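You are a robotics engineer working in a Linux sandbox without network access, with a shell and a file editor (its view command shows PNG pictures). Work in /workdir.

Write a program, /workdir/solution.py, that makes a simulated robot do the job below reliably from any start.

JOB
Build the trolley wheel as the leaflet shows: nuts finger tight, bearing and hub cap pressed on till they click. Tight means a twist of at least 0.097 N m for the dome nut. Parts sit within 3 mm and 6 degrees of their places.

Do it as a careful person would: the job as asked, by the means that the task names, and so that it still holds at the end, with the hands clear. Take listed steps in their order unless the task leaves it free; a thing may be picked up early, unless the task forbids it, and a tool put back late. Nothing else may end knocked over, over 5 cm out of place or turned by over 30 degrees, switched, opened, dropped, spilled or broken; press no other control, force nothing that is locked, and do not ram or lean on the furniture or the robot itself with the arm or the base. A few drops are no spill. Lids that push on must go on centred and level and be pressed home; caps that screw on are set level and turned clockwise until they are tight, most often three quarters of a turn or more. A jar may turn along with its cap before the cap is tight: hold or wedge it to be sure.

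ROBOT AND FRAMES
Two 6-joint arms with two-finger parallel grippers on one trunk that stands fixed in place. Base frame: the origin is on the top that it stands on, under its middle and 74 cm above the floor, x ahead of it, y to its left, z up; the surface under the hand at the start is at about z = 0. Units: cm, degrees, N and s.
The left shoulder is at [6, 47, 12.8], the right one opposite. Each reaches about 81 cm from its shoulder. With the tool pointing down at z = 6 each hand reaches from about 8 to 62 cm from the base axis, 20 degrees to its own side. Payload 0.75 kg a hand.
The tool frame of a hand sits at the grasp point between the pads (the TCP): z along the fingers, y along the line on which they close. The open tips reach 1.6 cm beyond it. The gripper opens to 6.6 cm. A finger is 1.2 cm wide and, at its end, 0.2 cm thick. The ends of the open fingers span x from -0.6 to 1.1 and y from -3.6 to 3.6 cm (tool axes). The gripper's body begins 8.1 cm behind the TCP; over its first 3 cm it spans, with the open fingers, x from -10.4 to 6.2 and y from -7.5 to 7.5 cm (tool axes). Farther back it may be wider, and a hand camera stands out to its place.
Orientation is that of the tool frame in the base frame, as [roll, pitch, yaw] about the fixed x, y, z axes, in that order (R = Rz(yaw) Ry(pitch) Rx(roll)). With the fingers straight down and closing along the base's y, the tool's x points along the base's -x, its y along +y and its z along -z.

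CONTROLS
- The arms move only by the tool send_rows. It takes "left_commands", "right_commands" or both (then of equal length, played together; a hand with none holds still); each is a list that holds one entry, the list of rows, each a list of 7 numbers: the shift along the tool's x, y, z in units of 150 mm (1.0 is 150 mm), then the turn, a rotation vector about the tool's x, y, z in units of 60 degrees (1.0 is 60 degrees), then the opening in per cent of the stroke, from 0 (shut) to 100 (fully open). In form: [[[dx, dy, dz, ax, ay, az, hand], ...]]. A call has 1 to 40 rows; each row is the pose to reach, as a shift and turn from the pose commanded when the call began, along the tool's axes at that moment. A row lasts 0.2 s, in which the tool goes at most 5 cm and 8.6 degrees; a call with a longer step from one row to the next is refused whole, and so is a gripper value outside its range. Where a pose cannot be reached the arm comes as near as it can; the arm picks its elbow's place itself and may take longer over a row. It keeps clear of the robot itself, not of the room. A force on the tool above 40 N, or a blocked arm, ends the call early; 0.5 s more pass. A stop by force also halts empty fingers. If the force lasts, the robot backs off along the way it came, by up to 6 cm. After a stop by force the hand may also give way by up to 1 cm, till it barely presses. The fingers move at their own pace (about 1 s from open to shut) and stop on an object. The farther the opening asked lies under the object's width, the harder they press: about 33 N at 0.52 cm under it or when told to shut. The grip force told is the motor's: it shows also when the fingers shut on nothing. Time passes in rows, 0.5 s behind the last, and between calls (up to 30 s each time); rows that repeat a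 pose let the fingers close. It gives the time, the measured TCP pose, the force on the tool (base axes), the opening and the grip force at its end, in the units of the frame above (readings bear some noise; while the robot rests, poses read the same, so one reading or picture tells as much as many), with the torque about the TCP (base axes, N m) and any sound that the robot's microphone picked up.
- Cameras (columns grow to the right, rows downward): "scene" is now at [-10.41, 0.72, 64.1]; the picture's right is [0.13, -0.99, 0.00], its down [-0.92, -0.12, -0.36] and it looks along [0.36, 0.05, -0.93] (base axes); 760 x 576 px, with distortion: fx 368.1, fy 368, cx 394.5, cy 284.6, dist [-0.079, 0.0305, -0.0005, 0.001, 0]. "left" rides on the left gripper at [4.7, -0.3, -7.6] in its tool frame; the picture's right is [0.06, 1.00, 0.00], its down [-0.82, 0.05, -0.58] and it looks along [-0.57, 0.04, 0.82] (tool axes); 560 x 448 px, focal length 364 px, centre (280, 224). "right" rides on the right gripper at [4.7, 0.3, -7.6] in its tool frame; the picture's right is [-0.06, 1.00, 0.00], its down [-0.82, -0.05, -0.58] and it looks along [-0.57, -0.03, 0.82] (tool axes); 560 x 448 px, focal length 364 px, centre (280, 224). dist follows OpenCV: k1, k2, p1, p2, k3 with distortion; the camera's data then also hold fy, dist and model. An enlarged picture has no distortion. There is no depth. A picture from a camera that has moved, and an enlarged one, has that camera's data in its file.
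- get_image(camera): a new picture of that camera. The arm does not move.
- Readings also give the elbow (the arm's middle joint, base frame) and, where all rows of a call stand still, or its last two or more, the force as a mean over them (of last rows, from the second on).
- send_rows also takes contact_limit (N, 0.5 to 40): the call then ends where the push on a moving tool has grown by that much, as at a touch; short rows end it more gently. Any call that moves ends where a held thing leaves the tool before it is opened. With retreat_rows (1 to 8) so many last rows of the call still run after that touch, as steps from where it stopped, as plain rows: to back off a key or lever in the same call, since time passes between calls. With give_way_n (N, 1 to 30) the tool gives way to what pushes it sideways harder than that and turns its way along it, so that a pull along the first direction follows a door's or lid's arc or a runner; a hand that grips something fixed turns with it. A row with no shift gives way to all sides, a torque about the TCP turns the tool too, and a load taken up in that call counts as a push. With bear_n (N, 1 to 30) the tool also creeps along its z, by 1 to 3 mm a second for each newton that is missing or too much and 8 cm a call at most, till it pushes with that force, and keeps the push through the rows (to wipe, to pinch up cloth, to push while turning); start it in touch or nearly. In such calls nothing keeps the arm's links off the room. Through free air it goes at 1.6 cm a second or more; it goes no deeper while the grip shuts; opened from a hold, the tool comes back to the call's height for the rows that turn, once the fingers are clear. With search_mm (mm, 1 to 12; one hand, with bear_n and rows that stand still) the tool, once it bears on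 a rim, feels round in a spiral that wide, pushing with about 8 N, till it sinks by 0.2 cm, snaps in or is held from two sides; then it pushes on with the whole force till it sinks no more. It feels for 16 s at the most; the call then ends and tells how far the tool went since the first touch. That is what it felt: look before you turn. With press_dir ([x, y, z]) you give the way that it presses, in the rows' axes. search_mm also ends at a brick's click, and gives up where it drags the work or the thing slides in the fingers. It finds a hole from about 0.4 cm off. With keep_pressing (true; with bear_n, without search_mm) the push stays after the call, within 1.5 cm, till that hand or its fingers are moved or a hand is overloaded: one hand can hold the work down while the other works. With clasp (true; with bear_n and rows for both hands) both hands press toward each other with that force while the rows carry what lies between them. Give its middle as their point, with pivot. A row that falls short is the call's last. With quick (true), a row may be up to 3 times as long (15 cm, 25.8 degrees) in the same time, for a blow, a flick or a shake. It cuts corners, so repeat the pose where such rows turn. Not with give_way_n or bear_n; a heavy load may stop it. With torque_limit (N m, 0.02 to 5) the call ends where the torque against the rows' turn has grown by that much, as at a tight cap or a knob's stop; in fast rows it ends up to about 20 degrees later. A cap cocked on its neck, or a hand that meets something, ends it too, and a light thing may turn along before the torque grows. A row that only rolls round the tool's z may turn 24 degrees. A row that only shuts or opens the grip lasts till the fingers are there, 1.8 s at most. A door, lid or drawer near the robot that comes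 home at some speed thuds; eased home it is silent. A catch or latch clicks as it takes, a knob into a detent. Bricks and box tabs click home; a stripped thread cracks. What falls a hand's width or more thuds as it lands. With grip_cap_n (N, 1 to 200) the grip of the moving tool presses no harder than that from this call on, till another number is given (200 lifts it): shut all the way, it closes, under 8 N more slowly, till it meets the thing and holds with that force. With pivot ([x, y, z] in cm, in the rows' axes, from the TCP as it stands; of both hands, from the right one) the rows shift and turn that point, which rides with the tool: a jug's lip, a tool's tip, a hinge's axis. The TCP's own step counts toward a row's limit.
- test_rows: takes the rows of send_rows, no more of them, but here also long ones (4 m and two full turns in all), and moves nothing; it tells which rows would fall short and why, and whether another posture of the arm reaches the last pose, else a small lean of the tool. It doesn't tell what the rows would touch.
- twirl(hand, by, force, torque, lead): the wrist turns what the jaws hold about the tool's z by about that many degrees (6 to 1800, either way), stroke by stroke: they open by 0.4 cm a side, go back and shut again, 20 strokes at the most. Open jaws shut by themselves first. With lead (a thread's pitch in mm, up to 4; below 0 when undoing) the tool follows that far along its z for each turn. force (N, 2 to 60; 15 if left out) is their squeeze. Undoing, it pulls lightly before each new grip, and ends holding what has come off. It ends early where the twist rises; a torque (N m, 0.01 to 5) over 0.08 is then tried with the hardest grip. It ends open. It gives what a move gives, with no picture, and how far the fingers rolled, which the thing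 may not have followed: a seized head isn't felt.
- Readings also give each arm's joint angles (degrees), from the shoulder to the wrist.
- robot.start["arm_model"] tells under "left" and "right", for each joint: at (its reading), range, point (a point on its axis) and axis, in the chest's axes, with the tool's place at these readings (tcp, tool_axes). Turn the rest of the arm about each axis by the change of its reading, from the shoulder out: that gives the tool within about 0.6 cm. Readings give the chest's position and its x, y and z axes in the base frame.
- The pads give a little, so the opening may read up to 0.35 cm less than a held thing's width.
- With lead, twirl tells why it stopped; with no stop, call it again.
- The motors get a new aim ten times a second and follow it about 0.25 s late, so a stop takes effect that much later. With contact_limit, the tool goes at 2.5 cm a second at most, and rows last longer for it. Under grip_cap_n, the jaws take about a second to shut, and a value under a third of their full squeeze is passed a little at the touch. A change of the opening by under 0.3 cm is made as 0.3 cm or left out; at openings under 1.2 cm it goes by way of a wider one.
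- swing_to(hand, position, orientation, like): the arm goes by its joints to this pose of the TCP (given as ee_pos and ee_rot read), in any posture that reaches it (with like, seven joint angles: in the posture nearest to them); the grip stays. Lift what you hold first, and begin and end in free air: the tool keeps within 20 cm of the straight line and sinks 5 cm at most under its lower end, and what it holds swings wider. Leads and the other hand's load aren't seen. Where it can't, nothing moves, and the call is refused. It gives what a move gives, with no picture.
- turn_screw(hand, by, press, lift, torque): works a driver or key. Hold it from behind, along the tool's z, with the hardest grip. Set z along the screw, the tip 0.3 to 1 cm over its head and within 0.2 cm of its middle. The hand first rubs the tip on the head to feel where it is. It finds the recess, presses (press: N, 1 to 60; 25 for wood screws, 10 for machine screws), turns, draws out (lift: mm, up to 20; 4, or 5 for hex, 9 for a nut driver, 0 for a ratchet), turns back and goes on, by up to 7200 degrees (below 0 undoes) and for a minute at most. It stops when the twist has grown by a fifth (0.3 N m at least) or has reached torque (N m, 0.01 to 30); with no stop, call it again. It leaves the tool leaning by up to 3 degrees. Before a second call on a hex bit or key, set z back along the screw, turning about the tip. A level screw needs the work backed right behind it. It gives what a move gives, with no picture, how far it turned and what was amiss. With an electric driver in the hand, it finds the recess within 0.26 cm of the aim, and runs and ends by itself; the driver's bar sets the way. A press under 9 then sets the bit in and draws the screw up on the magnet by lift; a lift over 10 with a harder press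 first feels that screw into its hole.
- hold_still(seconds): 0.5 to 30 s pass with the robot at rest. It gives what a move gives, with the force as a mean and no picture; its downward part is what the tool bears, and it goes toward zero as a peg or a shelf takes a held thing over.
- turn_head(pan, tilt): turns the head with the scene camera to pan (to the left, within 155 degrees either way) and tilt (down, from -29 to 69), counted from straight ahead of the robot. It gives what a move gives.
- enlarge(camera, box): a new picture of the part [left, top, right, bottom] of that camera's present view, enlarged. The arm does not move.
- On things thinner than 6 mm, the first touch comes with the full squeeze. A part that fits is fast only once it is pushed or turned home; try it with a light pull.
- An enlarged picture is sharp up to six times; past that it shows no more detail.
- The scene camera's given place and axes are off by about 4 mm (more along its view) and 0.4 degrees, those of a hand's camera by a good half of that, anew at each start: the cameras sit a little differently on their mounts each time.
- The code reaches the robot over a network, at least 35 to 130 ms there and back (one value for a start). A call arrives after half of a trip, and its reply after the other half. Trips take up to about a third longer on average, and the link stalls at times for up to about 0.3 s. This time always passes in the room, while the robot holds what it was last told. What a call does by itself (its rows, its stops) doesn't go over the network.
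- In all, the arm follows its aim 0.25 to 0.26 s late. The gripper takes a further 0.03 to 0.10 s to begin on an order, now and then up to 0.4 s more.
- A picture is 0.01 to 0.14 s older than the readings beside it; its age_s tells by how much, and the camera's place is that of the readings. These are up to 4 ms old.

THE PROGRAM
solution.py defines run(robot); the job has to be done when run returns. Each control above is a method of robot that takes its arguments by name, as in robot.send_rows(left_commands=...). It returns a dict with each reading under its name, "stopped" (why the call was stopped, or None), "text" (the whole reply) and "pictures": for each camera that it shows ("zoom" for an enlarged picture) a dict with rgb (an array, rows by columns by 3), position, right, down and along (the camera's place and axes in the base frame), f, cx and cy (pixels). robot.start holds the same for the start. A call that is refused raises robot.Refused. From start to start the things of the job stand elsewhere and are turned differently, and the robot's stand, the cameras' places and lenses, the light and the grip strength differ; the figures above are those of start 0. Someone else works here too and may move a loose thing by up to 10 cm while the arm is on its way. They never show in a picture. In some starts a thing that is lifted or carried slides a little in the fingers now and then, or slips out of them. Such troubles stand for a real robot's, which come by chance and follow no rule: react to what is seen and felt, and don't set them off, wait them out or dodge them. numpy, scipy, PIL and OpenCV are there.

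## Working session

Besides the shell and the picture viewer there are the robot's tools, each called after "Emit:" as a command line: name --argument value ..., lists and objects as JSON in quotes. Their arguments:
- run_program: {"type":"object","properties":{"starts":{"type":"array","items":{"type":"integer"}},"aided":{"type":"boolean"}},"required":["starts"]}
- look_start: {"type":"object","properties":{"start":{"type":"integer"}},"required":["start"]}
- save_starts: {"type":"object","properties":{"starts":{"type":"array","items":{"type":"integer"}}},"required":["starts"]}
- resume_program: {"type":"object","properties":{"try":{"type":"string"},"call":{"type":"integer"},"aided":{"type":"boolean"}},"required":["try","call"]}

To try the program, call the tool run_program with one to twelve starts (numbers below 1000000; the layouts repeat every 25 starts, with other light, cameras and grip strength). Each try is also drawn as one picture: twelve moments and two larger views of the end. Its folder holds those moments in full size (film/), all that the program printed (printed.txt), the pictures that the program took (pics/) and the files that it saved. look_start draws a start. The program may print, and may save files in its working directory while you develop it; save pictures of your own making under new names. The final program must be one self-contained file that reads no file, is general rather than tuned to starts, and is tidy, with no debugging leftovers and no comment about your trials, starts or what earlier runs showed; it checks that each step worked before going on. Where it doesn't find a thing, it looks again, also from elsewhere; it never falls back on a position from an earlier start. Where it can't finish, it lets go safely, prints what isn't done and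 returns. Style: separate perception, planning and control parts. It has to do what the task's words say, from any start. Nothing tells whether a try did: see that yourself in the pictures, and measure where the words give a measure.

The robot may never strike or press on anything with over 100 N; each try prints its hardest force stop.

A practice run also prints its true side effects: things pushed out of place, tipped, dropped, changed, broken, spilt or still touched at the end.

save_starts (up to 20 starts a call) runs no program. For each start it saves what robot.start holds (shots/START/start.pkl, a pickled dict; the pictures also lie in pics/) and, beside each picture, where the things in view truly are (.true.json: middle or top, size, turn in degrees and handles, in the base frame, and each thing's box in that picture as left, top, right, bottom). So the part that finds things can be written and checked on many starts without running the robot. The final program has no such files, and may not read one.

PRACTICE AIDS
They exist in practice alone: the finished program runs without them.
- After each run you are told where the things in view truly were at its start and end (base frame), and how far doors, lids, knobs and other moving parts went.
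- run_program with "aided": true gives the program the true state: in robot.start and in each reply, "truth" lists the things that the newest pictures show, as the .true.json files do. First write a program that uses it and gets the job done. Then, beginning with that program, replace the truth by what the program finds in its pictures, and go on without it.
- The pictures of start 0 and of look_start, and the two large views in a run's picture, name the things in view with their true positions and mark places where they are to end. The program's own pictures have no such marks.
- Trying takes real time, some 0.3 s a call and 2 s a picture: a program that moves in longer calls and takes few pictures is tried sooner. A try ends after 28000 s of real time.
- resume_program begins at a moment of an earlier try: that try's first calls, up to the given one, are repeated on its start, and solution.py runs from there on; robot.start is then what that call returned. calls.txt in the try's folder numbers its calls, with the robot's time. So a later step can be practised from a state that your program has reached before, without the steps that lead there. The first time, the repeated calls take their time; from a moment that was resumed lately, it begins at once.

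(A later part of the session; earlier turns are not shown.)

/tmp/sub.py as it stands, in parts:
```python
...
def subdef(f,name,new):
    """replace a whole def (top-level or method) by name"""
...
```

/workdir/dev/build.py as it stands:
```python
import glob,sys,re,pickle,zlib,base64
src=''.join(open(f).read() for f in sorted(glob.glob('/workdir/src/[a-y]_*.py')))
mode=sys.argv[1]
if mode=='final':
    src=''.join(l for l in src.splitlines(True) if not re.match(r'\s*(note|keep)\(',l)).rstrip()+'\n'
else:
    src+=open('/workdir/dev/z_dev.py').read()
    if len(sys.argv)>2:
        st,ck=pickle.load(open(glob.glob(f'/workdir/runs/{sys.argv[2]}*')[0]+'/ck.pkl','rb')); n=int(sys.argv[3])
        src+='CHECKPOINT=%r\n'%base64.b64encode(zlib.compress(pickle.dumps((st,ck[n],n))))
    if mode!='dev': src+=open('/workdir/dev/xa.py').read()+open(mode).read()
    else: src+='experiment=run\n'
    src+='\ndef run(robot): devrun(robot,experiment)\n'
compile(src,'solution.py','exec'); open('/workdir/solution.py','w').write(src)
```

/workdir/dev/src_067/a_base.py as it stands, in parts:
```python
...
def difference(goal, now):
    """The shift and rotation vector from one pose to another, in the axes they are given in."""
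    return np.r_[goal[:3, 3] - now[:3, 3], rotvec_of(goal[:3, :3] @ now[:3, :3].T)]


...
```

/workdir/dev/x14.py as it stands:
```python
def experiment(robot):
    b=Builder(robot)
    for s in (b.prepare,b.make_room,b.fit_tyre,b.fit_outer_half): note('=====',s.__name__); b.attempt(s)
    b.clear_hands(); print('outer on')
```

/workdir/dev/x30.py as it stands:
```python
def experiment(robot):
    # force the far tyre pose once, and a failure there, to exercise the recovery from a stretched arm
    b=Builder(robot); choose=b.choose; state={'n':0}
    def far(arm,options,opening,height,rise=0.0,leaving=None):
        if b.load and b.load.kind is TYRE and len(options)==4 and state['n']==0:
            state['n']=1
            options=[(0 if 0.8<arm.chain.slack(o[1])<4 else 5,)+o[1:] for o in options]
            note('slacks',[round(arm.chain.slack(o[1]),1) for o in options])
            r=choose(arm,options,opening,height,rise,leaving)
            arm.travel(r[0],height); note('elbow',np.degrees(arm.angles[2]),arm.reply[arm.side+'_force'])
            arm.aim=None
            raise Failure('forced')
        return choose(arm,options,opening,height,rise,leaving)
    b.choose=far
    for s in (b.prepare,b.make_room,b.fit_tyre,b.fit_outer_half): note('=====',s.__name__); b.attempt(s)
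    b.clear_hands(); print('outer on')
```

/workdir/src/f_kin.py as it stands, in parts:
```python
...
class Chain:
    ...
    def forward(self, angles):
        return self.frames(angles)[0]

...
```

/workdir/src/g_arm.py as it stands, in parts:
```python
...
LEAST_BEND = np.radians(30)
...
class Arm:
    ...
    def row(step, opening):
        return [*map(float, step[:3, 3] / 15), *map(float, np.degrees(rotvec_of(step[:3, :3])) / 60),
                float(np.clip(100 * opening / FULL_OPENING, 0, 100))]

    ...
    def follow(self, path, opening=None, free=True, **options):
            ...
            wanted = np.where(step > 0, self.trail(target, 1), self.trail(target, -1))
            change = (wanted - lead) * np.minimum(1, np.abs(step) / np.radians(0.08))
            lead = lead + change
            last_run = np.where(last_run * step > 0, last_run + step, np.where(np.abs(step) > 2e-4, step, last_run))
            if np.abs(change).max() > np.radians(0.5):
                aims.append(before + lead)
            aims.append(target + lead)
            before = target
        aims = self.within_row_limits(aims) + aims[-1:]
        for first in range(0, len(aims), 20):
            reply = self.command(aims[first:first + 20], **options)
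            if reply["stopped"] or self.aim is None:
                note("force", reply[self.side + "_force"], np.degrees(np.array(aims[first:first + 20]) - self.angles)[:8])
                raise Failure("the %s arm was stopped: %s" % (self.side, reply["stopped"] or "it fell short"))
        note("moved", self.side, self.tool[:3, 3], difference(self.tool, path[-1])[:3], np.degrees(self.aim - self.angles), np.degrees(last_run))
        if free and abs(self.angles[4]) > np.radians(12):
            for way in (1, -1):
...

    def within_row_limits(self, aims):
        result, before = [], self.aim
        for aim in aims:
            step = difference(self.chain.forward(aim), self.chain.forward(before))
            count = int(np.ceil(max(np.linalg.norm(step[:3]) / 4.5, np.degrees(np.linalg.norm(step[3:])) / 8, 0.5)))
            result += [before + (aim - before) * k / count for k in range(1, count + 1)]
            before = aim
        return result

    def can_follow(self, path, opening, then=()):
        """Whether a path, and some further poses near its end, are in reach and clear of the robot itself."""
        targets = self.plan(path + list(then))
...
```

Emit:
run_program --starts '[24,49,42,37]' --aided true

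```text
start 24: the program crashed; ended at 252 s after 171 calls; force stops 1, the hardest at 47 N; side effects: none; picture: runs/069_start24/film.png
truly, at the start (base frame, cm): studded rim half middle [21.6, -1.7, 3.0], turned -61.0 degrees; trolley tyre middle [16.5, 26.3, 2.5], turned -69.0 degrees; outer rim half middle [25.4, -20.0, 2.0], turned -30.0 degrees; spacer tube middle [29.8, -37.9, 3.4], turned -63.0 degrees; dome nut middle [7.9, -2.7, 0.9], turned -61.0 degrees; dome nut middle [8.8, -20.0, 0.9], turned -94.0 degrees; dome nut middle [13.3, -14.1, 0.9], turned -61.0 degrees; dome nut middle [12.4, -18.0, 0.9], turned -84.0 degrees; wheel bearing middle [5.9, -9.6, 0.4], turned -78.0 degrees; hub cap middle [3.1, -27.6, 0.7], turned -62.0 degrees; peg block middle [29.8, -37.9, 1.2], turned -63.0 degrees; leaflet middle [47.2, -3.5, 13.3], turned -93.0 degrees
truly, at the end (base frame, cm): studded rim half middle [21.8, -2.4, 3.0], turned -60.0 degrees; trolley tyre middle [21.8, -2.3, 2.6], turned -57.0 degrees; outer rim half middle [21.8, -2.3, 4.6], turned 30.0 degrees; spacer tube middle [29.8, -37.9, 3.4], turned -63.0 degrees; dome nut middle [7.9, -2.7, 0.9], turned -61.0 degrees; dome nut middle [8.8, -20.0, 0.9], turned -94.0 degrees; dome nut middle [13.3, -14.1, 0.9], turned -61.0 degrees; dome nut middle [12.4, -18.0, 0.9], turned -84.0 degrees; wheel bearing middle [5.9, -9.6, 0.4], turned -78.0 degrees; hub cap middle [3.1, -27.6, 0.7], turned -62.0 degrees; peg block middle [29.8, -37.9, 1.2], turned -63.0 degrees
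outer on
Traceback (most recent call last):
  File "solution.py", line 2344, in run
    def run(robot): devrun(robot,experiment)
                    ~~~~~~^^^^^^^^^^^^^^^^^^
  File "solution.py", line 2326, in devrun
    pickle.dump((st,_CK),open('ck.pkl','wb'))
    ~~~~~~~~~~~^^^^^^^^^^^^^^^^^^^^^^^^^^^^^^
AttributeError: Can't get local object 'experiment.<locals>.far'

start 49: the program crashed; ended at 251 s after 178 calls; force stops 2, the hardest at 47 N; side effects: none; picture: runs/069_start49/film.png
truly, at the start (base frame, cm): studded rim half middle [21.6, -1.7, 3.0], turned -61.0 degrees; trolley tyre middle [16.5, 26.3, 2.5], turned -69.0 degrees; outer rim half middle [25.4, -20.0, 2.0], turned -30.0 degrees; spacer tube middle [29.8, -37.9, 3.4], turned -63.0 degrees; dome nut middle [7.9, -2.7, 0.9], turned -61.0 degrees; dome nut middle [8.8, -20.0, 0.9], turned -94.0 degrees; dome nut middle [13.3, -14.1, 0.9], turned -61.0 degrees; dome nut middle [12.4, -18.0, 0.9], turned -84.0 degrees; wheel bearing middle [5.9, -9.6, 0.4], turned -78.0 degrees; hub cap middle [3.1, -27.6, 0.7], turned -62.0 degrees; peg block middle [29.8, -37.9, 1.2], turned -63.0 degrees; leaflet middle [47.2, -3.5, 13.3], turned -93.0 degrees
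truly, at the end (base frame, cm): studded rim half middle [21.4, -2.1, 3.0], turned -58.0 degrees; trolley tyre middle [21.4, -2.1, 2.6], turned -30.0 degrees; outer rim half middle [21.5, -2.1, 4.6], turned -58.0 degrees; spacer tube middle [29.8, -37.9, 3.4], turned -63.0 degrees; dome nut middle [7.9, -2.7, 0.9], turned -61.0 degrees; dome nut middle [8.8, -20.0, 0.9], turned -94.0 degrees; dome nut middle [13.3, -14.1, 0.9], turned -61.0 degrees; dome nut middle [12.4, -18.0, 0.9], turned -84.0 degrees; wheel bearing middle [5.9, -9.6, 0.4], turned -78.0 degrees; hub cap middle [3.1, -27.6, 0.7], turned -62.0 degrees; peg block middle [29.8, -37.9, 1.2], turned -63.0 degrees
outer on
Traceback (most recent call last):
  File "solution.py", line 2344, in run
    def run(robot): devrun(robot,experiment)
                    ~~~~~~^^^^^^^^^^^^^^^^^^
  File "solution.py", line 2326, in devrun
    pickle.dump((st,_CK),open('ck.pkl','wb'))
    ~~~~~~~~~~~^^^^^^^^^^^^^^^^^^^^^^^^^^^^^^
AttributeError: Can't get local object 'experiment.<locals>.far'

start 42: the program crashed; ended at 323 s after 248 calls; force stops 0; side effects: none; picture: runs/069_start42/film.png
truly, at the start (base frame, cm): studded rim half middle [22.4, -1.2, 3.0], turned -68.0 degrees; trolley tyre middle [20.9, 27.1, 2.5], turned -56.0 degrees; outer rim half middle [32.3, -21.6, 2.0], turned -77.0 degrees; spacer tube middle [26.2, -33.5, 3.4], turned -68.0 degrees; dome nut middle [4.7, -5.5, 0.9], turned -75.0 degrees; dome nut middle [16.4, -27.1, 0.9], turned -110.0 degrees; dome nut middle [-0.6, -21.3, 0.9], turned -99.0 degrees; dome nut middle [9.0, -18.0, 0.9], turned -120.0 degrees; wheel bearing middle [12.5, -12.2, 0.4], turned -66.0 degrees; hub cap middle [18.7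, -19.5, 0.7], turned -128.0 degrees; peg block middle [26.2, -33.5, 1.2], turned -68.0 degrees; leaflet middle [50.7, 10.5, 13.3], turned -91.0 degrees
truly, at the end (base frame, cm): studded rim half middle [22.4, -1.5, 3.0], turned -69.0 degrees; trolley tyre middle [22.5, -1.4, 2.6], turned -120.0 degrees; outer rim half middle [22.5, -1.5, 4.6], turned -69.0 degrees; spacer tube middle [26.2, -33.5, 3.4], turned -68.0 degrees; dome nut middle [4.7, -5.5, 0.9], turned -75.0 degrees; dome nut middle [16.4, -27.1, 0.9], turned -110.0 degrees; dome nut middle [-0.6, -21.3, 0.9], turned -99.0 degrees; dome nut middle [9.0, -18.0, 0.9], turned -120.0 degrees; wheel bearing middle [12.5, -12.2, 0.4], turned -66.0 degrees; hub cap middle [18.7, -19.5, 0.7], turned -128.0 degrees; peg block middle [26.2, -33.5, 1.2], turned -68.0 degrees; leaflet middle [50.7, 10.5, 13.3], turned -91.0 degrees
outer on
Traceback (most recent call last):
  File "solution.py", line 2344, in run
    def run(robot): devrun(robot,experiment)
                    ~~~~~~^^^^^^^^^^^^^^^^^^
  File "solution.py", line 2326, in devrun
    pickle.dump((st,_CK),open('ck.pkl','wb'))
    ~~~~~~~~~~~^^^^^^^^^^^^^^^^^^^^^^^^^^^^^^
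AttributeError: Can't get local object 'experiment.<locals>.far'

start 37: the program crashed; ended at 248 s after 172 calls; force stops 0; side effects: none; picture: runs/069_start37/film.png
truly, at the start (base frame, cm): studded rim half middle [20.5, -4.1, 3.0], turned -41.0 degrees; trolley tyre middle [23.6, 22.3, 2.5], turned -104.0 degrees; outer rim half middle [23.8, -22.7, 2.0], turned -51.0 degrees; spacer tube middle [20.5, -37.2, 3.4], turned -62.0 degrees; dome nut middle [12.8, -24.5, 0.9], turned -69.0 degrees; dome nut middle [6.4, -16.6, 0.9], turned -55.0 degrees; dome nut middle [7.5, -26.2, 0.9], turned -60.0 degrees; dome nut middle [13.9, -36.6, 0.9], turned -117.0 degrees; wheel bearing middle [2.7, -9.7, 0.4], turned -111.0 degrees; hub cap middle [5.3, -21.4, 0.7], turned -83.0 degrees; peg block middle [20.5, -37.2, 1.2], turned -62.0 degrees
truly, at the end (base frame, cm): studded rim half middle [20.6, -4.4, 3.0], turned -41.0 degrees; trolley tyre middle [20.6, -4.4, 2.6], turned -100.0 degrees; outer rim half middle [20.6, -4.4, 4.6], turned -42.0 degrees; spacer tube middle [20.5, -37.2, 3.4], turned -62.0 degrees; dome nut middle [12.8, -24.5, 0.9], turned -69.0 degrees; dome nut middle [6.4, -16.6, 0.9], turned -55.0 degrees; dome nut middle [7.5, -26.2, 0.9], turned -60.0 degrees; dome nut middle [13.9, -36.6, 0.9], turned -117.0 degrees; wheel bearing middle [2.7, -9.7, 0.4], turned -111.0 degrees; hub cap middle [5.3, -21.4, 0.7], turned -83.0 degrees; peg block middle [20.5, -37.2, 1.2], turned -62.0 degrees
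outer on
Traceback (most recent call last):
  File "solution.py", line 2344, in run
    def run(robot): devrun(robot,experiment)
                    ~~~~~~^^^^^^^^^^^^^^^^^^
  File "solution.py", line 2326, in devrun
    pickle.dump((st,_CK),open('ck.pkl','wb'))
    ~~~~~~~~~~~^^^^^^^^^^^^^^^^^^^^^^^^^^^^^^
AttributeError: Can't get local object 'experiment.<locals>.far'
```

```bash
cd /workdir && for s in 24 49 42 37; do echo "== $s"; grep -n "slacks\|elbow\|FAILURE\|chose\|=====\|passed its" runs/069_start$s/notes.txt | cut -c1-170; done; grep -B6 -A12 -m1 "passed its" runs/069_start24/notes.txt | cut -c1-200
```

```text
== 24
1:[0] ===== prepare
6:[6] chose 0.0 [19.81 -5.33 19.87] 0.36 0.0
12:[11] chose 0.0 [21.49 -5.46 18.03] 0.35 0.0
17:[14] chose 0.52 [20.59 -3.09 14.26] -46.64 0.0
23:[19] chose 0.0 [21.57  1.51 18.11] -0.43 0.0
29:[24] chose 0.52 [20.56  0.34 14.38] 46.36 0.0
44:[44] ===== make_room
45:[44] ===== fit_tyre
46:[45] chose 0.01 [14.42 30.08 20.4 ] -1.1 0.0
50:[49] chose 0.01 [22.05 31.82  3.79] 1.32 0.0
61:[60] chose 0.01 [ 15.59 -20.72  24.45] 0.56 20.0
66:[63] slacks [11.3, 9.2, -0.3, 1.5]
67:[64] chose 1.43 [29.49 -3.84 11.81] -37.41 0.18
69:[66] elbow 37.8 [-6.5, 15.9, -7.2]
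70:[66] FAILURE forced
72:[73] chose 1.97 [26.86 20.87  3.81] -12.84 0.18
73:[74] TEXT send_rows {} ['stopped in row 5 (left hand): the force on the tool passed its limit at 47 N (the readings are from after the stop); the commanded pose is now
82:[74] FAILURE the left arm was stopped: stopped in row 5 (left hand): the force on the tool passed its limit at 47 N (the readings are from after the stop); the command
83:[79] chose 1.72 [21.29 17.47  3.81] -12.91 0.18
98:[96] chose 0.01 [13.25 20.35 20.4 ] -0.75 0.0
102:[100] chose 0.08 [20.34 19.12  3.63] 6.95 0.0
111:[109] chose 0.01 [ 15.51 -21.47  24.42] 0.57 20.0
116:[113] chose 0.61 [24.31  4.93 11.91] 54.48 0.29
130:[126] chose 0.01 [ 15.52 -21.87  24.44] 0.58 20.0
137:[129] ===== fit_outer_half
138:[130] chose 0.01 [ 23.92 -22.19  15.87] 0.51 0.0
142:[133] chose 0.0 [ 26.37 -19.82   4.55] 0.0 0.0
153:[144] chose 0.01 [16.32 17.25 24.51] -0.66 20.0
157:[148] chose 0.49 [22.41 -1.5  12.99] 43.83 0.09
== 49
1:[0] ===== prepare
6:[6] chose 0.0 [19.19 -5.66 19.88] 0.35 0.0
12:[10] chose 0.0 [21.23 -5.42 18.04] 0.34 0.0
17:[13] chose 0.52 [20.64 -3.1  14.26] -46.63 0.0
23:[18] chose 0.0 [21.7   1.49 18.11] -0.42 0.0
29:[23] chose 0.52 [20.75  0.36 14.38] 46.36 0.0
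44:[43] ===== make_room
45:[43] ===== fit_tyre
46:[44] chose 0.01 [14.46 29.52 20.4 ] -1.05 0.0
50:[48] chose 0.01 [22.12 31.99  3.8 ] 1.25 0.0
59:[57] chose 0.01 [ 15.68 -20.58  24.45] 0.53 20.0
64:[60] slacks [11.2, 9.3, -0.3, 1.3]
65:[61] chose 1.52 [29.7  -3.86 11.92] -39.8 0.1
67:[63] elbow 36.49 [-9.8, 21.9, -8.5]
68:[63] FAILURE forced
70:[70] chose 1.94 [21.23 17.67  3.93] -12.98 0.1
71:[71] TEXT send_rows {} ['stopped in row 4 (left hand): the force on the tool passed its limit at 40 N (the readings are from after the stop); the commanded pose is now
80:[71] FAILURE the left arm was stopped: stopped in row 4 (left hand): the force on the tool passed its limit at 40 N (the readings are from after the stop); the command
81:[76] chose 1.74 [26.77 21.06  3.93] -12.91 0.1
82:[77] TEXT send_rows {} ['stopped in row 4 (left hand): the force on the tool passed its limit at 47 N (the readings are from after the stop); the commanded pose is now
91:[77] FAILURE the left arm was stopped: stopped in row 4 (left hand): the force on the tool passed its limit at 47 N (the readings are from after the stop); the command
92:[82] chose 1.5 [19.43 21.07  3.93] 17.1 0.1
106:[97] chose 0.01 [13.25 20.33 20.4 ] -0.74 0.0
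110:[101] chose 0.08 [20.57 19.45  3.6 ] 6.88 0.0
121:[112] chose 0.01 [ 15.67 -21.39  24.42] 0.55 20.0
126:[116] chose 0.62 [23.93  5.33 11.97] 56.19 0.22
142:[130] chose 0.01 [ 15.45 -21.55  24.43] 0.55 20.0
149:[133] ===== fit_outer_half
150:[134] chose 0.01 [ 23.28 -22.52  15.87] 0.5 0.0
154:[137] chose 0.0 [ 26.44 -19.85   4.58] 0.0 0.0
163:[146] chose 0.01 [16.14 17.39 24.6 ] -0.65 20.0
167:[150] chose 0.5 [22.28 -1.68 12.9 ] -44.58 0.04
== 42
1:[0] ===== prepare
6:[6] chose 0.0 [20.71 -5.95 19.84] 0.35 0.0
12:[11] chose 0.0 [21.21 -4.79 17.97] 0.34 0.0
17:[14] chose 0.52 [20.38 -2.54 14.21] -46.62 0.0
23:[19] chose 0.0 [21.39  2.02 18.06] -0.44 0.0
29:[24] chose 0.52 [19.8   0.07 14.33] 46.38 0.0
43:[44] chose 0.01 [13.91 32.02 32.9 ] -1.24 0.0
47:[61] chose 0.01 [ 13.77 -32.06  32.82] 0.92 0.0
56:[74] ===== make_room
57:[74] ===== fit_tyre
59:[77] chose 0.01 [18.26 30.34 20.36] -1.02 0.0
63:[81] chose 0.03 [24.44 32.68  3.77] 2.35 0.0
66:[83] FAILURE the tyre is no longer where it was
68:[90] chose 0.01 [17.69 30.67 20.26] -1.05 0.0
79:[111] chose 0.01 [13.91 32.02 32.9 ] -1.24 0.0
82:[126] chose 0.01 [24.95 32.63 20.36] -0.88 0.0
86:[129] chose 0.56 [26.24 36.22  3.8 ] 50.03 0.0
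97:[140] chose 0.01 [ 14.54 -21.21  24.45] 0.57 20.0
102:[143] slacks [11.4, 10.6, 1.1, 1.7]
103:[144] chose 1.39 [29.03 -3.81 11.85] -44.38 0.21
105:[147] elbow 39.63 [-2.1, 6.2, -3.8]
106:[147] FAILURE forced
108:[154] chose 1.98 [19.33 17.12  3.87] -13.09 0.21
122:[170] chose 0.01 [11.52 20.41 20.36] -0.77 0.0
126:[174] chose 0.07 [18.94 19.45  3.9 ] 6.56 0.0
135:[183] chose 0.01 [ 15.53 -20.69  24.37] 0.55 20.0
140:[187] chose 0.51 [25.02  5.68 11.98] 45.54 0.21
152:[198] chose 0.01 [ 15.51 -20.87  24.43] 0.56 20.0
159:[201] ===== fit_outer_half
160:[202] chose 0.01 [ 30.45 -23.2   15.83] 0.45 0.0
164:[205] chose 2.09 [ 32.32 -21.24   4.55] 19.84 0.0
173:[214] chose 0.01 [16.01 18.26 24.52] -0.69 20.0
177:[218] chose 0.0 [21.15 -1.66 13.09] 0.29 0.11
== 37
1:[0] ===== prepare
6:[6] chose 0.0 [18.53 -8.31 19.87] 0.4 0.0
12:[10] chose 0.0 [19.32 -7.38 18.02] 0.39 0.0
17:[13] chose 0.52 [18.36 -5.12 14.25] -46.71 0.0
23:[18] chose 0.0 [19.38 -0.51 18.11] -0.41 0.0
29:[23] chose 0.51 [18.86 -2.15 14.37] 46.32 0.0
44:[44] ===== make_room
45:[44] ===== fit_tyre
46:[45] chose 0.01 [21.18 25.26 20.4 ] -0.77 0.0
50:[48] chose 0.3 [25.39 29.57  3.77] 26.97 0.0
61:[59] chose 0.01 [ 13.85 -23.6   24.45] 0.67 20.0
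66:[62] slacks [3.0, 11.5, 5.5, -2.2]
67:[63] chose 0.43 [27.44 -2.98 11.91] -15.53 0.09
69:[65] elbow 49.0 [-2.1, 5.6, -2.5]
70:[65] FAILURE forced
72:[72] chose 1.98 [25.05 18.33  3.93] -12.45 0.09
86:[88] chose 0.01 [16.74 20.24 20.4 ] -0.7 0.0
90:[92] chose 0.08 [24.03 20.31  3.83] 7.31 0.0
101:[103] chose 0.01 [ 13.92 -23.46  24.4 ] 0.66 20.0
106:[107] chose 0.89 [19.41  3.89 12.07] 80.42 0.16
118:[118] chose 0.01 [ 13.93 -23.38  24.41] 0.66 20.0
125:[121] ===== fit_outer_half
126:[122] chose 0.01 [ 21.92 -25.49  15.86] 0.62 0.0
130:[125] chose 0.0 [ 23.77 -22.01   4.56] 0.0 0.0
139:[134] chose 0.01 [14.94 16.   24.61] -0.63 20.0
143:[138] chose 0.09 [20.53 -4.08 12.99] -8.15 0.1
[64] chose 1.43 [29.49 -3.84 11.81] -37.41 0.18
[66] moved left [29.48 -3.56 10.98] [-0.02  0.28 -0.84] [ 0.26 -0.8  -0.89  0.47 -0.08  0.13] [ 21.37  71.21   0.64   0.53  -3.46 -39.36]
[66] elbow 37.8 [-6.5, 15.9, -7.2]
[66] FAILURE forced
[71] moved right [ 29.94 -47.03  21.93] [-0.04 -0.02 -0.07] [-0.37  0.4  -1.19  0.05  0.5  -0.2 ] [-69.61  12.08  -6.46  -0.03  15.88   0.28]
[73] chose 1.97 [26.86 20.87  3.81] -12.84 0.18
[74] TEXT send_rows {} ['stopped in row 5 (left hand): the force on the tool passed its limit at 47 N (the readings are from after the stop); the commanded pose is now the measured one']
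[74] force [-9.1, 21.0, -10.8] [[  0.36  -1.66  -3.51   0.4   -1.3   -1.27]
 [  0.36  -3.11  -3.63   0.4    0.27  -1.28]
 [  0.36  -4.36  -4.1    0.39   2.01  -1.28]
 [ -0.7  -11.98  10.21   0.62  -4.97   1.41]
 [ -1.72 -17.8   20.38   0.77  -9.58   3.8 ]
 [ -2.82 -22.8   28.79   0.89 -13.25   6.18]
 [ -4.   -27.33  36.11   0.98 -16.3    8.56]
 [ -5.27 -31.54  42.65   1.05 -18.9   10.94]]
[74] FAILURE the left arm was stopped: stopped in row 5 (left hand): the force on the tool passed its limit at 47 N (the readings are from after the stop); the commanded pose is now the measured one
[79] chose 1.72 [21.29 17.47  3.81] -12.91 0.18
[80] moved left [21.6  17.24  7.69] [ 0.31 -0.22  0.18] [ 0.11 -0.57  0.42  0.39 -0.53  0.03] [ -2.53   5.54  78.52  -0.54 -46.87  -0.02]
[81] moved left [21.59 17.21  7.34] [ 0.02 -0.05  0.01] [ 0.11 -0.48  0.13  0.36 -0.36 -0.05] [ 0.    0.31  0.4   0.03 -0.7  -0.02]
```

```bash
cd /workdir && cat > /tmp/ed2.py <<'EOF'
import sys; sys.path.insert(0,'dev')
from sub import *
subdef('g_arm.py','within_row_limits','''    def within_row_limits(self, aims):
        """Splits the steps that are too long for a row. The elbow goes the slower, the straighter it is."""
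        result, before = [], self.aim
        for aim in aims:
            step = difference(self.chain.forward(aim), self.chain.forward(before))
            count = int(np.ceil(max(np.linalg.norm(step[:3]) / 4.5, np.degrees(np.linalg.norm(step[3:])) / 8,
                                    abs(aim[2] - before[2]) / (0.15 * max(min(aim[2], before[2]), LEAST_BEND)), 0.5)))
            result += [before + (aim - before) * k / count for k in range(1, count + 1)]
            before = aim
        return result
''')
EOF
python3 /tmp/ed2.py && sed -i 's/    b.choose=far/    Builder.choose=lambda s,*a,**k: far(*a,**k)/' dev/x30.py && python3 dev/build.py dev/x30.py
```

```text
(no output)
```

Emit:
run_program --starts '[24,49,74]' --aided true

```text
start 24: the program ran to its end; ended at 275 s after 192 calls; force stops 1, the hardest at 40 N; side effects: none; picture: runs/070_start24/film.png
truly, at the start (base frame, cm): studded rim half middle [21.6, -1.7, 3.0], turned -61.0 degrees; trolley tyre middle [16.5, 26.3, 2.5], turned -69.0 degrees; outer rim half middle [25.4, -20.0, 2.0], turned -30.0 degrees; spacer tube middle [29.8, -37.9, 3.4], turned -63.0 degrees; dome nut middle [7.9, -2.7, 0.9], turned -61.0 degrees; dome nut middle [8.8, -20.0, 0.9], turned -94.0 degrees; dome nut middle [13.3, -14.1, 0.9], turned -61.0 degrees; dome nut middle [12.4, -18.0, 0.9], turned -84.0 degrees; wheel bearing middle [5.9, -9.6, 0.4], turned -78.0 degrees; hub cap middle [3.1, -27.6, 0.7], turned -62.0 degrees; peg block middle [29.8, -37.9, 1.2], turned -63.0 degrees; leaflet middle [47.2, -3.5, 13.3], turned -93.0 degrees
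truly, at the end (base frame, cm): studded rim half middle [21.6, -1.9, 3.0], turned -61.0 degrees; trolley tyre middle [21.7, -1.8, 2.6], turned -60.0 degrees; outer rim half middle [21.7, -1.9, 4.6], turned 29.0 degrees; spacer tube middle [29.8, -37.9, 3.4], turned -63.0 degrees; dome nut middle [7.9, -2.7, 0.9], turned -61.0 degrees; dome nut middle [8.8, -20.0, 0.9], turned -94.0 degrees; dome nut middle [13.3, -14.1, 0.9], turned -61.0 degrees; dome nut middle [12.4, -18.0, 0.9], turned -84.0 degrees; wheel bearing middle [5.9, -9.6, 0.4], turned -78.0 degrees; hub cap middle [3.1, -27.6, 0.7], turned -62.0 degrees; peg block middle [29.8, -37.9, 1.2], turned -63.0 degrees
outer on

start 49: the program ran to its end; ended at 259 s after 184 calls; force stops 2, the hardest at 40 N; side effects: none; picture: runs/070_start49/film.png
truly, at the start (base frame, cm): studded rim half middle [21.6, -1.7, 3.0], turned -61.0 degrees; trolley tyre middle [16.5, 26.3, 2.5], turned -69.0 degrees; outer rim half middle [25.4, -20.0, 2.0], turned -30.0 degrees; spacer tube middle [29.8, -37.9, 3.4], turned -63.0 degrees; dome nut middle [7.9, -2.7, 0.9], turned -61.0 degrees; dome nut middle [8.8, -20.0, 0.9], turned -94.0 degrees; dome nut middle [13.3, -14.1, 0.9], turned -61.0 degrees; dome nut middle [12.4, -18.0, 0.9], turned -84.0 degrees; wheel bearing middle [5.9, -9.6, 0.4], turned -78.0 degrees; hub cap middle [3.1, -27.6, 0.7], turned -62.0 degrees; peg block middle [29.8, -37.9, 1.2], turned -63.0 degrees; leaflet middle [47.2, -3.5, 13.3], turned -93.0 degrees
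truly, at the end (base frame, cm): studded rim half middle [21.7, -1.7, 3.0], turned -61.0 degrees; trolley tyre middle [21.7, -1.7, 2.6], turned -32.0 degrees; outer rim half middle [21.7, -1.6, 4.6], turned 29.0 degrees; spacer tube middle [29.8, -37.9, 3.4], turned -63.0 degrees; dome nut middle [7.9, -2.7, 0.9], turned -61.0 degrees; dome nut middle [8.8, -20.0, 0.9], turned -94.0 degrees; dome nut middle [13.3, -14.1, 0.9], turned -61.0 degrees; dome nut middle [12.4, -18.0, 0.9], turned -84.0 degrees; wheel bearing middle [5.9, -9.6, 0.4], turned -78.0 degrees; hub cap middle [3.1, -27.6, 0.7], turned -62.0 degrees; peg block middle [29.8, -37.9, 1.2], turned -63.0 degrees
outer on

start 74: the program ran to its end; ended at 263 s after 187 calls; force stops 0; side effects: none; picture: runs/070_start74/film.png
truly, at the start (base frame, cm): studded rim half middle [21.6, -1.7, 3.0], turned -61.0 degrees; trolley tyre middle [16.5, 26.3, 2.5], turned -69.0 degrees; outer rim half middle [25.4, -20.0, 2.0], turned -30.0 degrees; spacer tube middle [29.8, -37.9, 3.4], turned -63.0 degrees; dome nut middle [7.9, -2.7, 0.9], turned -61.0 degrees; dome nut middle [8.8, -20.0, 0.9], turned -94.0 degrees; dome nut middle [13.3, -14.1, 0.9], turned -61.0 degrees; dome nut middle [12.4, -18.0, 0.9], turned -84.0 degrees; wheel bearing middle [5.9, -9.6, 0.4], turned -78.0 degrees; hub cap middle [3.1, -27.6, 0.7], turned -62.0 degrees; leaflet middle [47.2, -3.5, 13.3], turned -93.0 degrees; peg block middle [29.8, -37.9, 1.2], turned -63.0 degrees
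truly, at the end (base frame, cm): studded rim half middle [21.6, -2.0, 3.0], turned -61.0 degrees; trolley tyre middle [21.7, -1.9, 2.6], turned -60.0 degrees; outer rim half middle [21.7, -1.9, 4.6], turned 29.0 degrees; spacer tube middle [29.8, -37.9, 3.4], turned -63.0 degrees; dome nut middle [7.9, -2.7, 0.9], turned -61.0 degrees; dome nut middle [8.8, -20.0, 0.9], turned -94.0 degrees; dome nut middle [13.3, -14.1, 0.9], turned -61.0 degrees; dome nut middle [12.4, -18.0, 0.9], turned -84.0 degrees; wheel bearing middle [5.9, -9.6, 0.4], turned -78.0 degrees; hub cap middle [3.1, -27.6, 0.7], turned -62.0 degrees; peg block middle [29.8, -37.9, 1.2], turned -63.0 degrees
outer on
```

```bash
cd /workdir && for s in 24 49; do grep -B3 -A9 "TEXT.*passed its" runs/070_start$s/notes.txt | cut -c1-170; echo; done
```

```text
[66] FAILURE forced
[71] moved right [ 29.86 -47.04  21.91] [-0.12 -0.03 -0.09] [-0.29  0.22 -1.    0.01  0.16 -0.18] [-69.76  11.96  -6.36   0.01  16.19   0.22]
[73] chose 1.97 [26.86 20.88  3.83] -12.84 0.11
[74] TEXT send_rows {} ['stopped in row 5 (left hand): the force on the tool passed its limit at 40 N (the readings are from after the stop); the commanded pose is now th
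[74] force [-8.6, 19.3, -9.4] [[  0.19  -2.63  -2.34   0.67  -2.03  -0.98]
 [  0.19  -4.17  -2.46   0.67  -0.37  -0.99]
 [  0.19  -5.48  -3.     0.66   1.5   -1.  ]
 [ -0.2   -8.07   1.85   0.71  -0.8   -0.11]
 [ -0.58 -10.65   6.7    0.76  -3.1    0.79]
 [ -0.96 -13.24  11.54   0.81  -5.4    1.69]
 [ -1.47 -16.18  16.67   0.88  -7.74   2.92]
 [ -1.98 -19.11  21.81   0.95 -10.08   4.14]]
[74] FAILURE the left arm was stopped: stopped in row 5 (left hand): the force on the tool passed its limit at 40 N (the readings are from after the stop); the commanded 

[63] FAILURE forced
[68] moved right [ 29.93 -47.11  21.92] [-0.07 -0.1  -0.08] [-0.09  0.27 -1.14  0.05  0.22  0.03] [-69.74  11.96  -6.66  -0.05  16.48   0.18]
[70] chose 1.94 [21.26 17.56  3.93] -12.93 0.12
[71] TEXT send_rows {} ['stopped in row 4 (left hand): the force on the tool passed its limit at 40 N (the readings are from after the stop); the commanded pose is now th
[71] force [2.4, -5.6, -1.9] [[  0.07  -2.72  -0.82   0.51  -1.8   -0.19]
 [  0.07  -4.78  -0.88   0.5    0.32  -0.2 ]
 [  0.08  -6.43  -1.8    0.49   2.83  -0.22]
 [ -0.18  -6.32  -0.93   0.55   2.4    0.04]
 [ -0.25  -8.55   3.12   0.62   0.44   0.76]
 [ -0.32 -10.79   7.17   0.69  -1.53   1.47]
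 [ -0.38 -13.02  11.22   0.76  -3.49   2.18]
 [ -0.45 -15.26  15.27   0.83  -5.46   2.9 ]]
[71] FAILURE the left arm was stopped: stopped in row 4 (left hand): the force on the tool passed its limit at 40 N (the readings are from after the stop); the commanded 
[76] chose 1.76 [26.82 20.95  3.93] -12.86 0.12
[77] TEXT send_rows {} ['stopped in row 5 (left hand): the force on the tool passed its limit at 40 N (the readings are from after the stop); the commanded pose is now th
[77] force [-8.4, 17.2, -10.0] [[  0.16  -2.44  -1.81   0.06  -1.38  -0.42]
 [  0.17  -4.97  -2.42   0.05   1.74  -0.46]
 [ -0.08  -4.86  -1.55   0.13   1.31  -0.11]
 [ -0.37  -7.13   2.55   0.26  -0.78   0.6 ]
 [ -0.66  -9.4    6.65   0.39  -2.87   1.31]
 [ -0.96 -11.68  10.75   0.52  -4.96   2.02]
 [ -1.25 -13.95  14.85   0.65  -7.06   2.73]
 [ -1.86 -17.23  20.53   0.84  -9.95   4.09]]
[77] FAILURE the left arm was stopped: stopped in row 5 (left hand): the force on the tool passed its limit at 40 N (the readings are from after the stop); the commanded 
```

```bash
cd /workdir; cat runs/067_start383/printed.txt; grep -n "hold_still\|swing_to" runs/067_start383/calls.txt | tr '\n' ';'; echo; for s in 375 376 377 378 379 380 381 382 383 384 385; do echo $s $(grep -c hold_still runs/067_start$s/calls.txt) $(tail -1 runs/067_start$s/calls.txt); done
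```

```text
Dome nut 1 is tightened with about 0.27 N m.
Dome nut 2 is tightened with about 0.21 N m.
Dome nut 3 is tightened with about 0.21 N m.
Dome nut 4 is tightened with about 0.29 N m.
The wheel is built.
1:1 0.8 s swing_to;3:3 3.5 s swing_to;59:59 79.1 s hold_still;63:63 83.7 s swing_to;83:83 117.0 s hold_still;87:87 121.5 s swing_to;102:102 147.5 s hold_still;106:106 151.9 s swing_to;180:180 255.6 s hold_still;186:186 266.9 s swing_to;259:259 423.4 s hold_still;264:264 433.1 s swing_to;307:307 499.6 s swing_to;573:573 904.7 s hold_still;576:576 908.2 s swing_to;822:822 1290.2 s hold_still;825:825 1293.7 s swing_to;869:869 1353.1 s swing_to;1001:1001 1523.6 s hold_still;
375 1 714 997.0 s send_rows
376 2 701 1009.9 s send_rows
377 2 739 1079.0 s send_rows
378 1 827 1142.5 s send_rows
379 1 716 1026.2 s send_rows
380 1 688 968.5 s send_rows
381 1 808 1137.5 s send_rows
382 1 702 985.2 s send_rows
383 8 1005 1532.4 s send_rows
384 1 742 1094.3 s send_rows
385 1 728 1050.0 s send_rows
```

View /workdir/runs/067_start383/film.png

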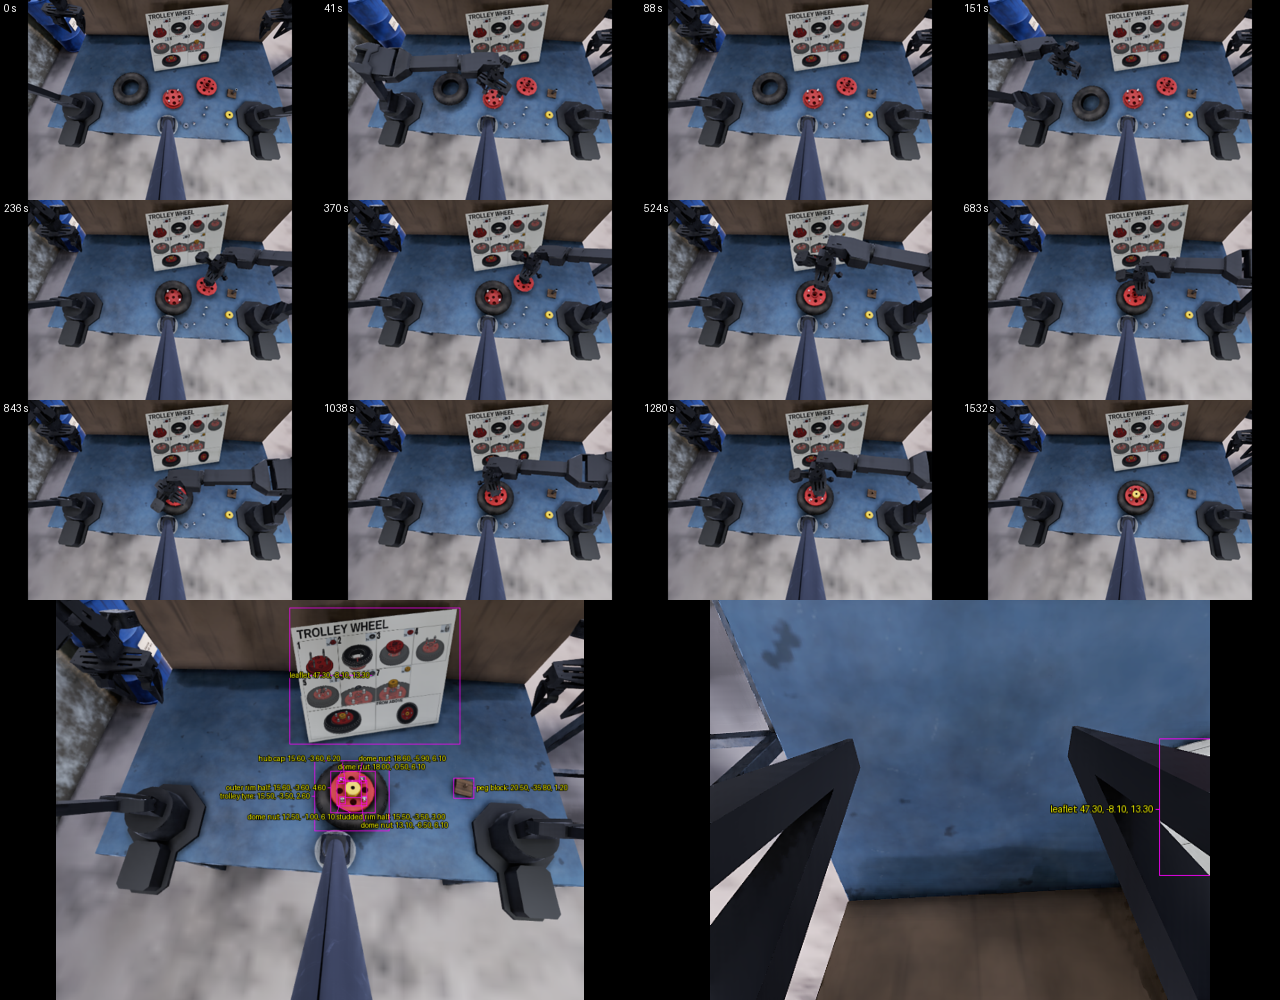

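```bash
cd /workdir && sed -n '48,106p;168,186p;245,264p' runs/067_start383/calls.txt | awk '{printf "%s:%s ", $1, $4}'; echo; ls runs/067_start383/pics | grep png | sed -n '18,60p' | tr '\n' ' '; python3 dev/build.py dev/x14.py
```

```text
48:test_rows 49:send_rows 50:get_image 51:send_rows 52:send_rows 53:send_rows 54:send_rows 55:send_rows 56:send_rows 57:send_rows 58:send_rows 59:hold_still 60:send_rows 61:send_rows 62:send_rows 63:swing_to 64:send_rows 65:test_rows 66:send_rows 67:get_image 68:test_rows 69:send_rows 70:enlarge 71:test_rows 72:send_rows 73:get_image 74:test_rows 75:send_rows 76:get_image 77:send_rows 78:send_rows 79:send_rows 80:send_rows 81:send_rows 82:send_rows 83:hold_still 84:send_rows 85:send_rows 86:send_rows 87:swing_to 88:send_rows 89:send_rows 90:test_rows 91:send_rows 92:get_image 93:test_rows 94:send_rows 95:enlarge 96:test_rows 97:send_rows 98:get_image 99:test_rows 100:send_rows 101:get_image 102:hold_still 103:send_rows 104:send_rows 105:send_rows 106:swing_to 168:send_rows 169:send_rows 170:send_rows 171:send_rows 172:send_rows 173:send_rows 174:test_rows 175:send_rows 176:send_rows 177:enlarge 178:test_rows 179:send_rows 180:hold_still 181:send_rows 182:send_rows 183:send_rows 184:send_rows 185:send_rows 186:swing_to 245:enlarge 246:send_rows 247:send_rows 248:send_rows 249:send_rows 250:send_rows 251:send_rows 252:enlarge 253:send_rows 254:send_rows 255:enlarge 256:send_rows 257:send_rows 258:send_rows 259:hold_still 260:send_rows 261:send_rows 262:send_rows 263:send_rows 264:swing_to 
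043_zoom.png 044_zoom.png 045_zoom.png 046_zoom.png 047_zoom.png 048_zoom.png 049_zoom.png 050_zoom.png 051_zoom.png 052_zoom.png 056_left.png 060_left.png 081_left.png 085_zoom.png 089_left.png 092_left.png 1007_zoom.png 1008_zoom.png 1011_zoom.png 1014_zoom.png 1022_zoom.png 1023_zoom.png 1031_right.png 1032_zoom.png 1035_right.png 1036_zoom.png 1046_zoom.png 1047_zoom.png 1050_zoom.png 1054_right.png 1062_zoom.png 1063_zoom.png 111_left.png 115_zoom.png 119_left.png 122_left.png 133_left.png 135_scene.png 136_zoom.png 137_zoom.png 138_zoom.png 139_zoom.png 140_zoom.png 
```

Emit:
run_program --starts '[383,24]' --aided true

```text
start 383: the program ran to its end; ended at 183 s after 123 calls; force stops 0; side effects: none; picture: runs/071_start383/film.png
truly, at the start (base frame, cm): studded rim half middle [15.4, -2.2, 3.0], turned -34.0 degrees; trolley tyre middle [19.4, 21.8, 2.5], turned -91.0 degrees; outer rim half middle [23.6, -20.8, 2.0], turned -75.0 degrees; spacer tube middle [20.5, -35.7, 3.4], turned -103.0 degrees; dome nut middle [7.0, -18.8, 0.9], turned -106.0 degrees; dome nut middle [2.1, -13.6, 0.9], turned -115.0 degrees; dome nut middle [11.1, -20.4, 0.9], turned -81.0 degrees; dome nut middle [2.5, -30.6, 0.9], turned -128.0 degrees; wheel bearing middle [0.9, -9.4, 0.4], turned -80.0 degrees; hub cap middle [7.7, -32.4, 0.7], turned -74.0 degrees; peg block middle [20.5, -35.7, 1.2], turned -103.0 degrees; leaflet middle [47.3, -8.1, 13.3], turned -76.0 degrees
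truly, at the end (base frame, cm): studded rim half middle [15.5, -2.5, 3.0], turned -34.0 degrees; trolley tyre middle [15.5, -2.4, 2.6], turned -131.0 degrees; outer rim half middle [15.5, -2.4, 4.6], turned -34.0 degrees; spacer tube middle [20.5, -35.7, 3.4], turned -103.0 degrees; dome nut middle [7.0, -18.8, 0.9], turned -106.0 degrees; dome nut middle [2.1, -13.6, 0.9], turned -115.0 degrees; dome nut middle [11.1, -20.4, 0.9], turned -81.0 degrees; dome nut middle [2.5, -30.6, 0.9], turned -128.0 degrees; wheel bearing middle [0.9, -9.4, 0.4], turned -80.0 degrees; hub cap middle [7.7, -32.4, 0.7], turned -74.0 degrees; peg block middle [20.5, -35.7, 1.2], turned -103.0 degrees; leaflet middle [47.3, -8.1, 13.3], turned -76.0 degrees
outer on

start 24: the program ran to its end; ended at 167 s after 119 calls; force stops 0; side effects: none; picture: runs/071_start24/film.png
truly, at the start (base frame, cm): studded rim half middle [21.6, -1.7, 3.0], turned -61.0 degrees; trolley tyre middle [16.5, 26.3, 2.5], turned -69.0 degrees; outer rim half middle [25.4, -20.0, 2.0], turned -30.0 degrees; spacer tube middle [29.8, -37.9, 3.4], turned -63.0 degrees; dome nut middle [7.9, -2.7, 0.9], turned -61.0 degrees; dome nut middle [8.8, -20.0, 0.9], turned -94.0 degrees; dome nut middle [13.3, -14.1, 0.9], turned -61.0 degrees; dome nut middle [12.4, -18.0, 0.9], turned -84.0 degrees; wheel bearing middle [5.9, -9.6, 0.4], turned -78.0 degrees; hub cap middle [3.1, -27.6, 0.7], turned -62.0 degrees; peg block middle [29.8, -37.9, 1.2], turned -63.0 degrees; leaflet middle [47.2, -3.5, 13.3], turned -93.0 degrees
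truly, at the end (base frame, cm): studded rim half middle [21.6, -1.9, 3.0], turned -61.0 degrees; trolley tyre middle [21.7, -1.9, 2.6], turned -40.0 degrees; outer rim half middle [21.6, -1.8, 4.6], turned 29.0 degrees; spacer tube middle [29.8, -37.9, 3.4], turned -63.0 degrees; dome nut middle [7.9, -2.7, 0.9], turned -61.0 degrees; dome nut middle [8.8, -20.0, 0.9], turned -94.0 degrees; dome nut middle [13.3, -14.1, 0.9], turned -61.0 degrees; dome nut middle [12.4, -18.0, 0.9], turned -84.0 degrees; wheel bearing middle [5.9, -9.6, 0.4], turned -78.0 degrees; hub cap middle [3.1, -27.6, 0.7], turned -62.0 degrees; peg block middle [29.8, -37.9, 1.2], turned -63.0 degrees
outer on
```

```bash
cd /workdir && cat > solution.py <<'EOF'
def run(robot):
    print([l for l in robot.start["text"].split("\n") if not l.startswith(("chest", "head", "left_j", "right_j", "left_el", "right_el", "left j", "right j")) and "torque" not in l and "rot" not in l])
    r = robot.get_image(camera="scene")
    print([(t["name"], t.get("centre"), t.get("tilt")) for t in r.get("truth") or [] if "tyre" in t["name"] or "rim" in t["name"]])
    raise SystemExit("probe only")
EOF
grep -n "grabbed" runs/071_start383/notes.txt; grep -h "grabbed tyre" runs/0[5-7]*/notes.txt | awk '{print $NF}' | sort -n | uniq -c | tr '\n' ';'; sed -n 190,194p src/c_parts.py
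```

```text
59:[57] grabbed tyre [ 0.31 -7.42  3.94] 5.1
97:[89] grabbed outer half [0.28 0.   4.43] 3.37
      2 5.08;      9 5.09;     29 5.1;     36 5.11;     20 5.12;     10 5.13;      8 5.14;     19 5.15;      2 5.16;     13 5.17;      9 5.18;      3 5.2;      1 5.22;      1 5.24;STUDDED = Kind("studded half", studded_edges, Mark("red", 2.6, 0.75, RIM_RINGS),
               [(5.8, 2.6), (4.3, 6.0)], 0.15, 90, width=5.15, tips=1.9)
TYRE = Kind("tyre", tyre_edges, Mark("blue", 4.0, 0.7, TYRE_RINGS + [(2.5, 1)]),
            [(10.0, 4.0), (9.0, 5.0)], 0.25, width=5.15, tips=2.3, good=0.35)
OUTER = Kind("outer half", outer_edges, STUDDED.mark, [(5.8, 2.6), (1.7, 4.0)], 0.15, 90, width=3.4, tips=2.9)
```

Emit:
resume_program --try "067_start383" --call 58 --aided true

```text
start 383: the program crashed; ended at 78 s after 1 calls; force stops 0; side effects: none; picture: runs/072_start383/film.png
truly, at the start (base frame, cm): studded rim half middle [15.4, -2.2, 3.0], turned -34.0 degrees; trolley tyre middle [19.4, 21.8, 2.5], turned -91.0 degrees; outer rim half middle [23.6, -20.8, 2.0], turned -75.0 degrees; spacer tube middle [20.5, -35.7, 3.4], turned -103.0 degrees; dome nut middle [7.0, -18.8, 0.9], turned -106.0 degrees; dome nut middle [2.1, -13.6, 0.9], turned -115.0 degrees; dome nut middle [11.1, -20.4, 0.9], turned -81.0 degrees; dome nut middle [2.5, -30.6, 0.9], turned -128.0 degrees; wheel bearing middle [0.9, -9.4, 0.4], turned -80.0 degrees; hub cap middle [7.7, -32.4, 0.7], turned -74.0 degrees; peg block middle [20.5, -35.7, 1.2], turned -103.0 degrees; leaflet middle [47.3, -8.1, 13.3], turned -76.0 degrees
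truly, at the end (base frame, cm): studded rim half middle [15.4, -2.2, 3.0], turned -34.0 degrees; trolley tyre middle [19.5, 22.2, 2.5], turned -92.0 degrees; outer rim half middle [23.6, -20.8, 2.0], turned -75.0 degrees; spacer tube middle [20.5, -35.7, 3.4], turned -103.0 degrees; dome nut middle [7.0, -18.8, 0.9], turned -106.0 degrees; dome nut middle [2.1, -13.6, 0.9], turned -115.0 degrees; dome nut middle [11.1, -20.4, 0.9], turned -81.0 degrees; dome nut middle [2.5, -30.6, 0.9], turned -128.0 degrees; wheel bearing middle [0.9, -9.4, 0.4], turned -80.0 degrees; hub cap middle [7.7, -32.4, 0.7], turned -74.0 degrees; peg block middle [20.5, -35.7, 1.2], turned -103.0 degrees; leaflet middle [47.3, -8.1, 13.3], turned -76.0 degrees
['clock: 78.0', 'left_ee_pos: [24.07, 27.48, 7.06]', 'left_force: [-1.7, 1.4, -0.3]', 'left_width: 0.0', 'left_grip_force: 25.2', 'right_ee_pos: [30.66, -45.91, 22.58]', 'right_force: [-1.1, 0.1, -0.1]', 'right_width: 6.6', 'right_grip_force: 0.0', 'stopped in row 9 (left hand): the held thing left the tool; the commanded pose is now the measured one']
[('studded rim half', [15.4, -2.2, 3.0], 0), ('trolley tyre', [19.5, 22.2, 2.5], 0), ('outer rim half', [23.6, -20.8, 2.0], 0)]
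probe only
```

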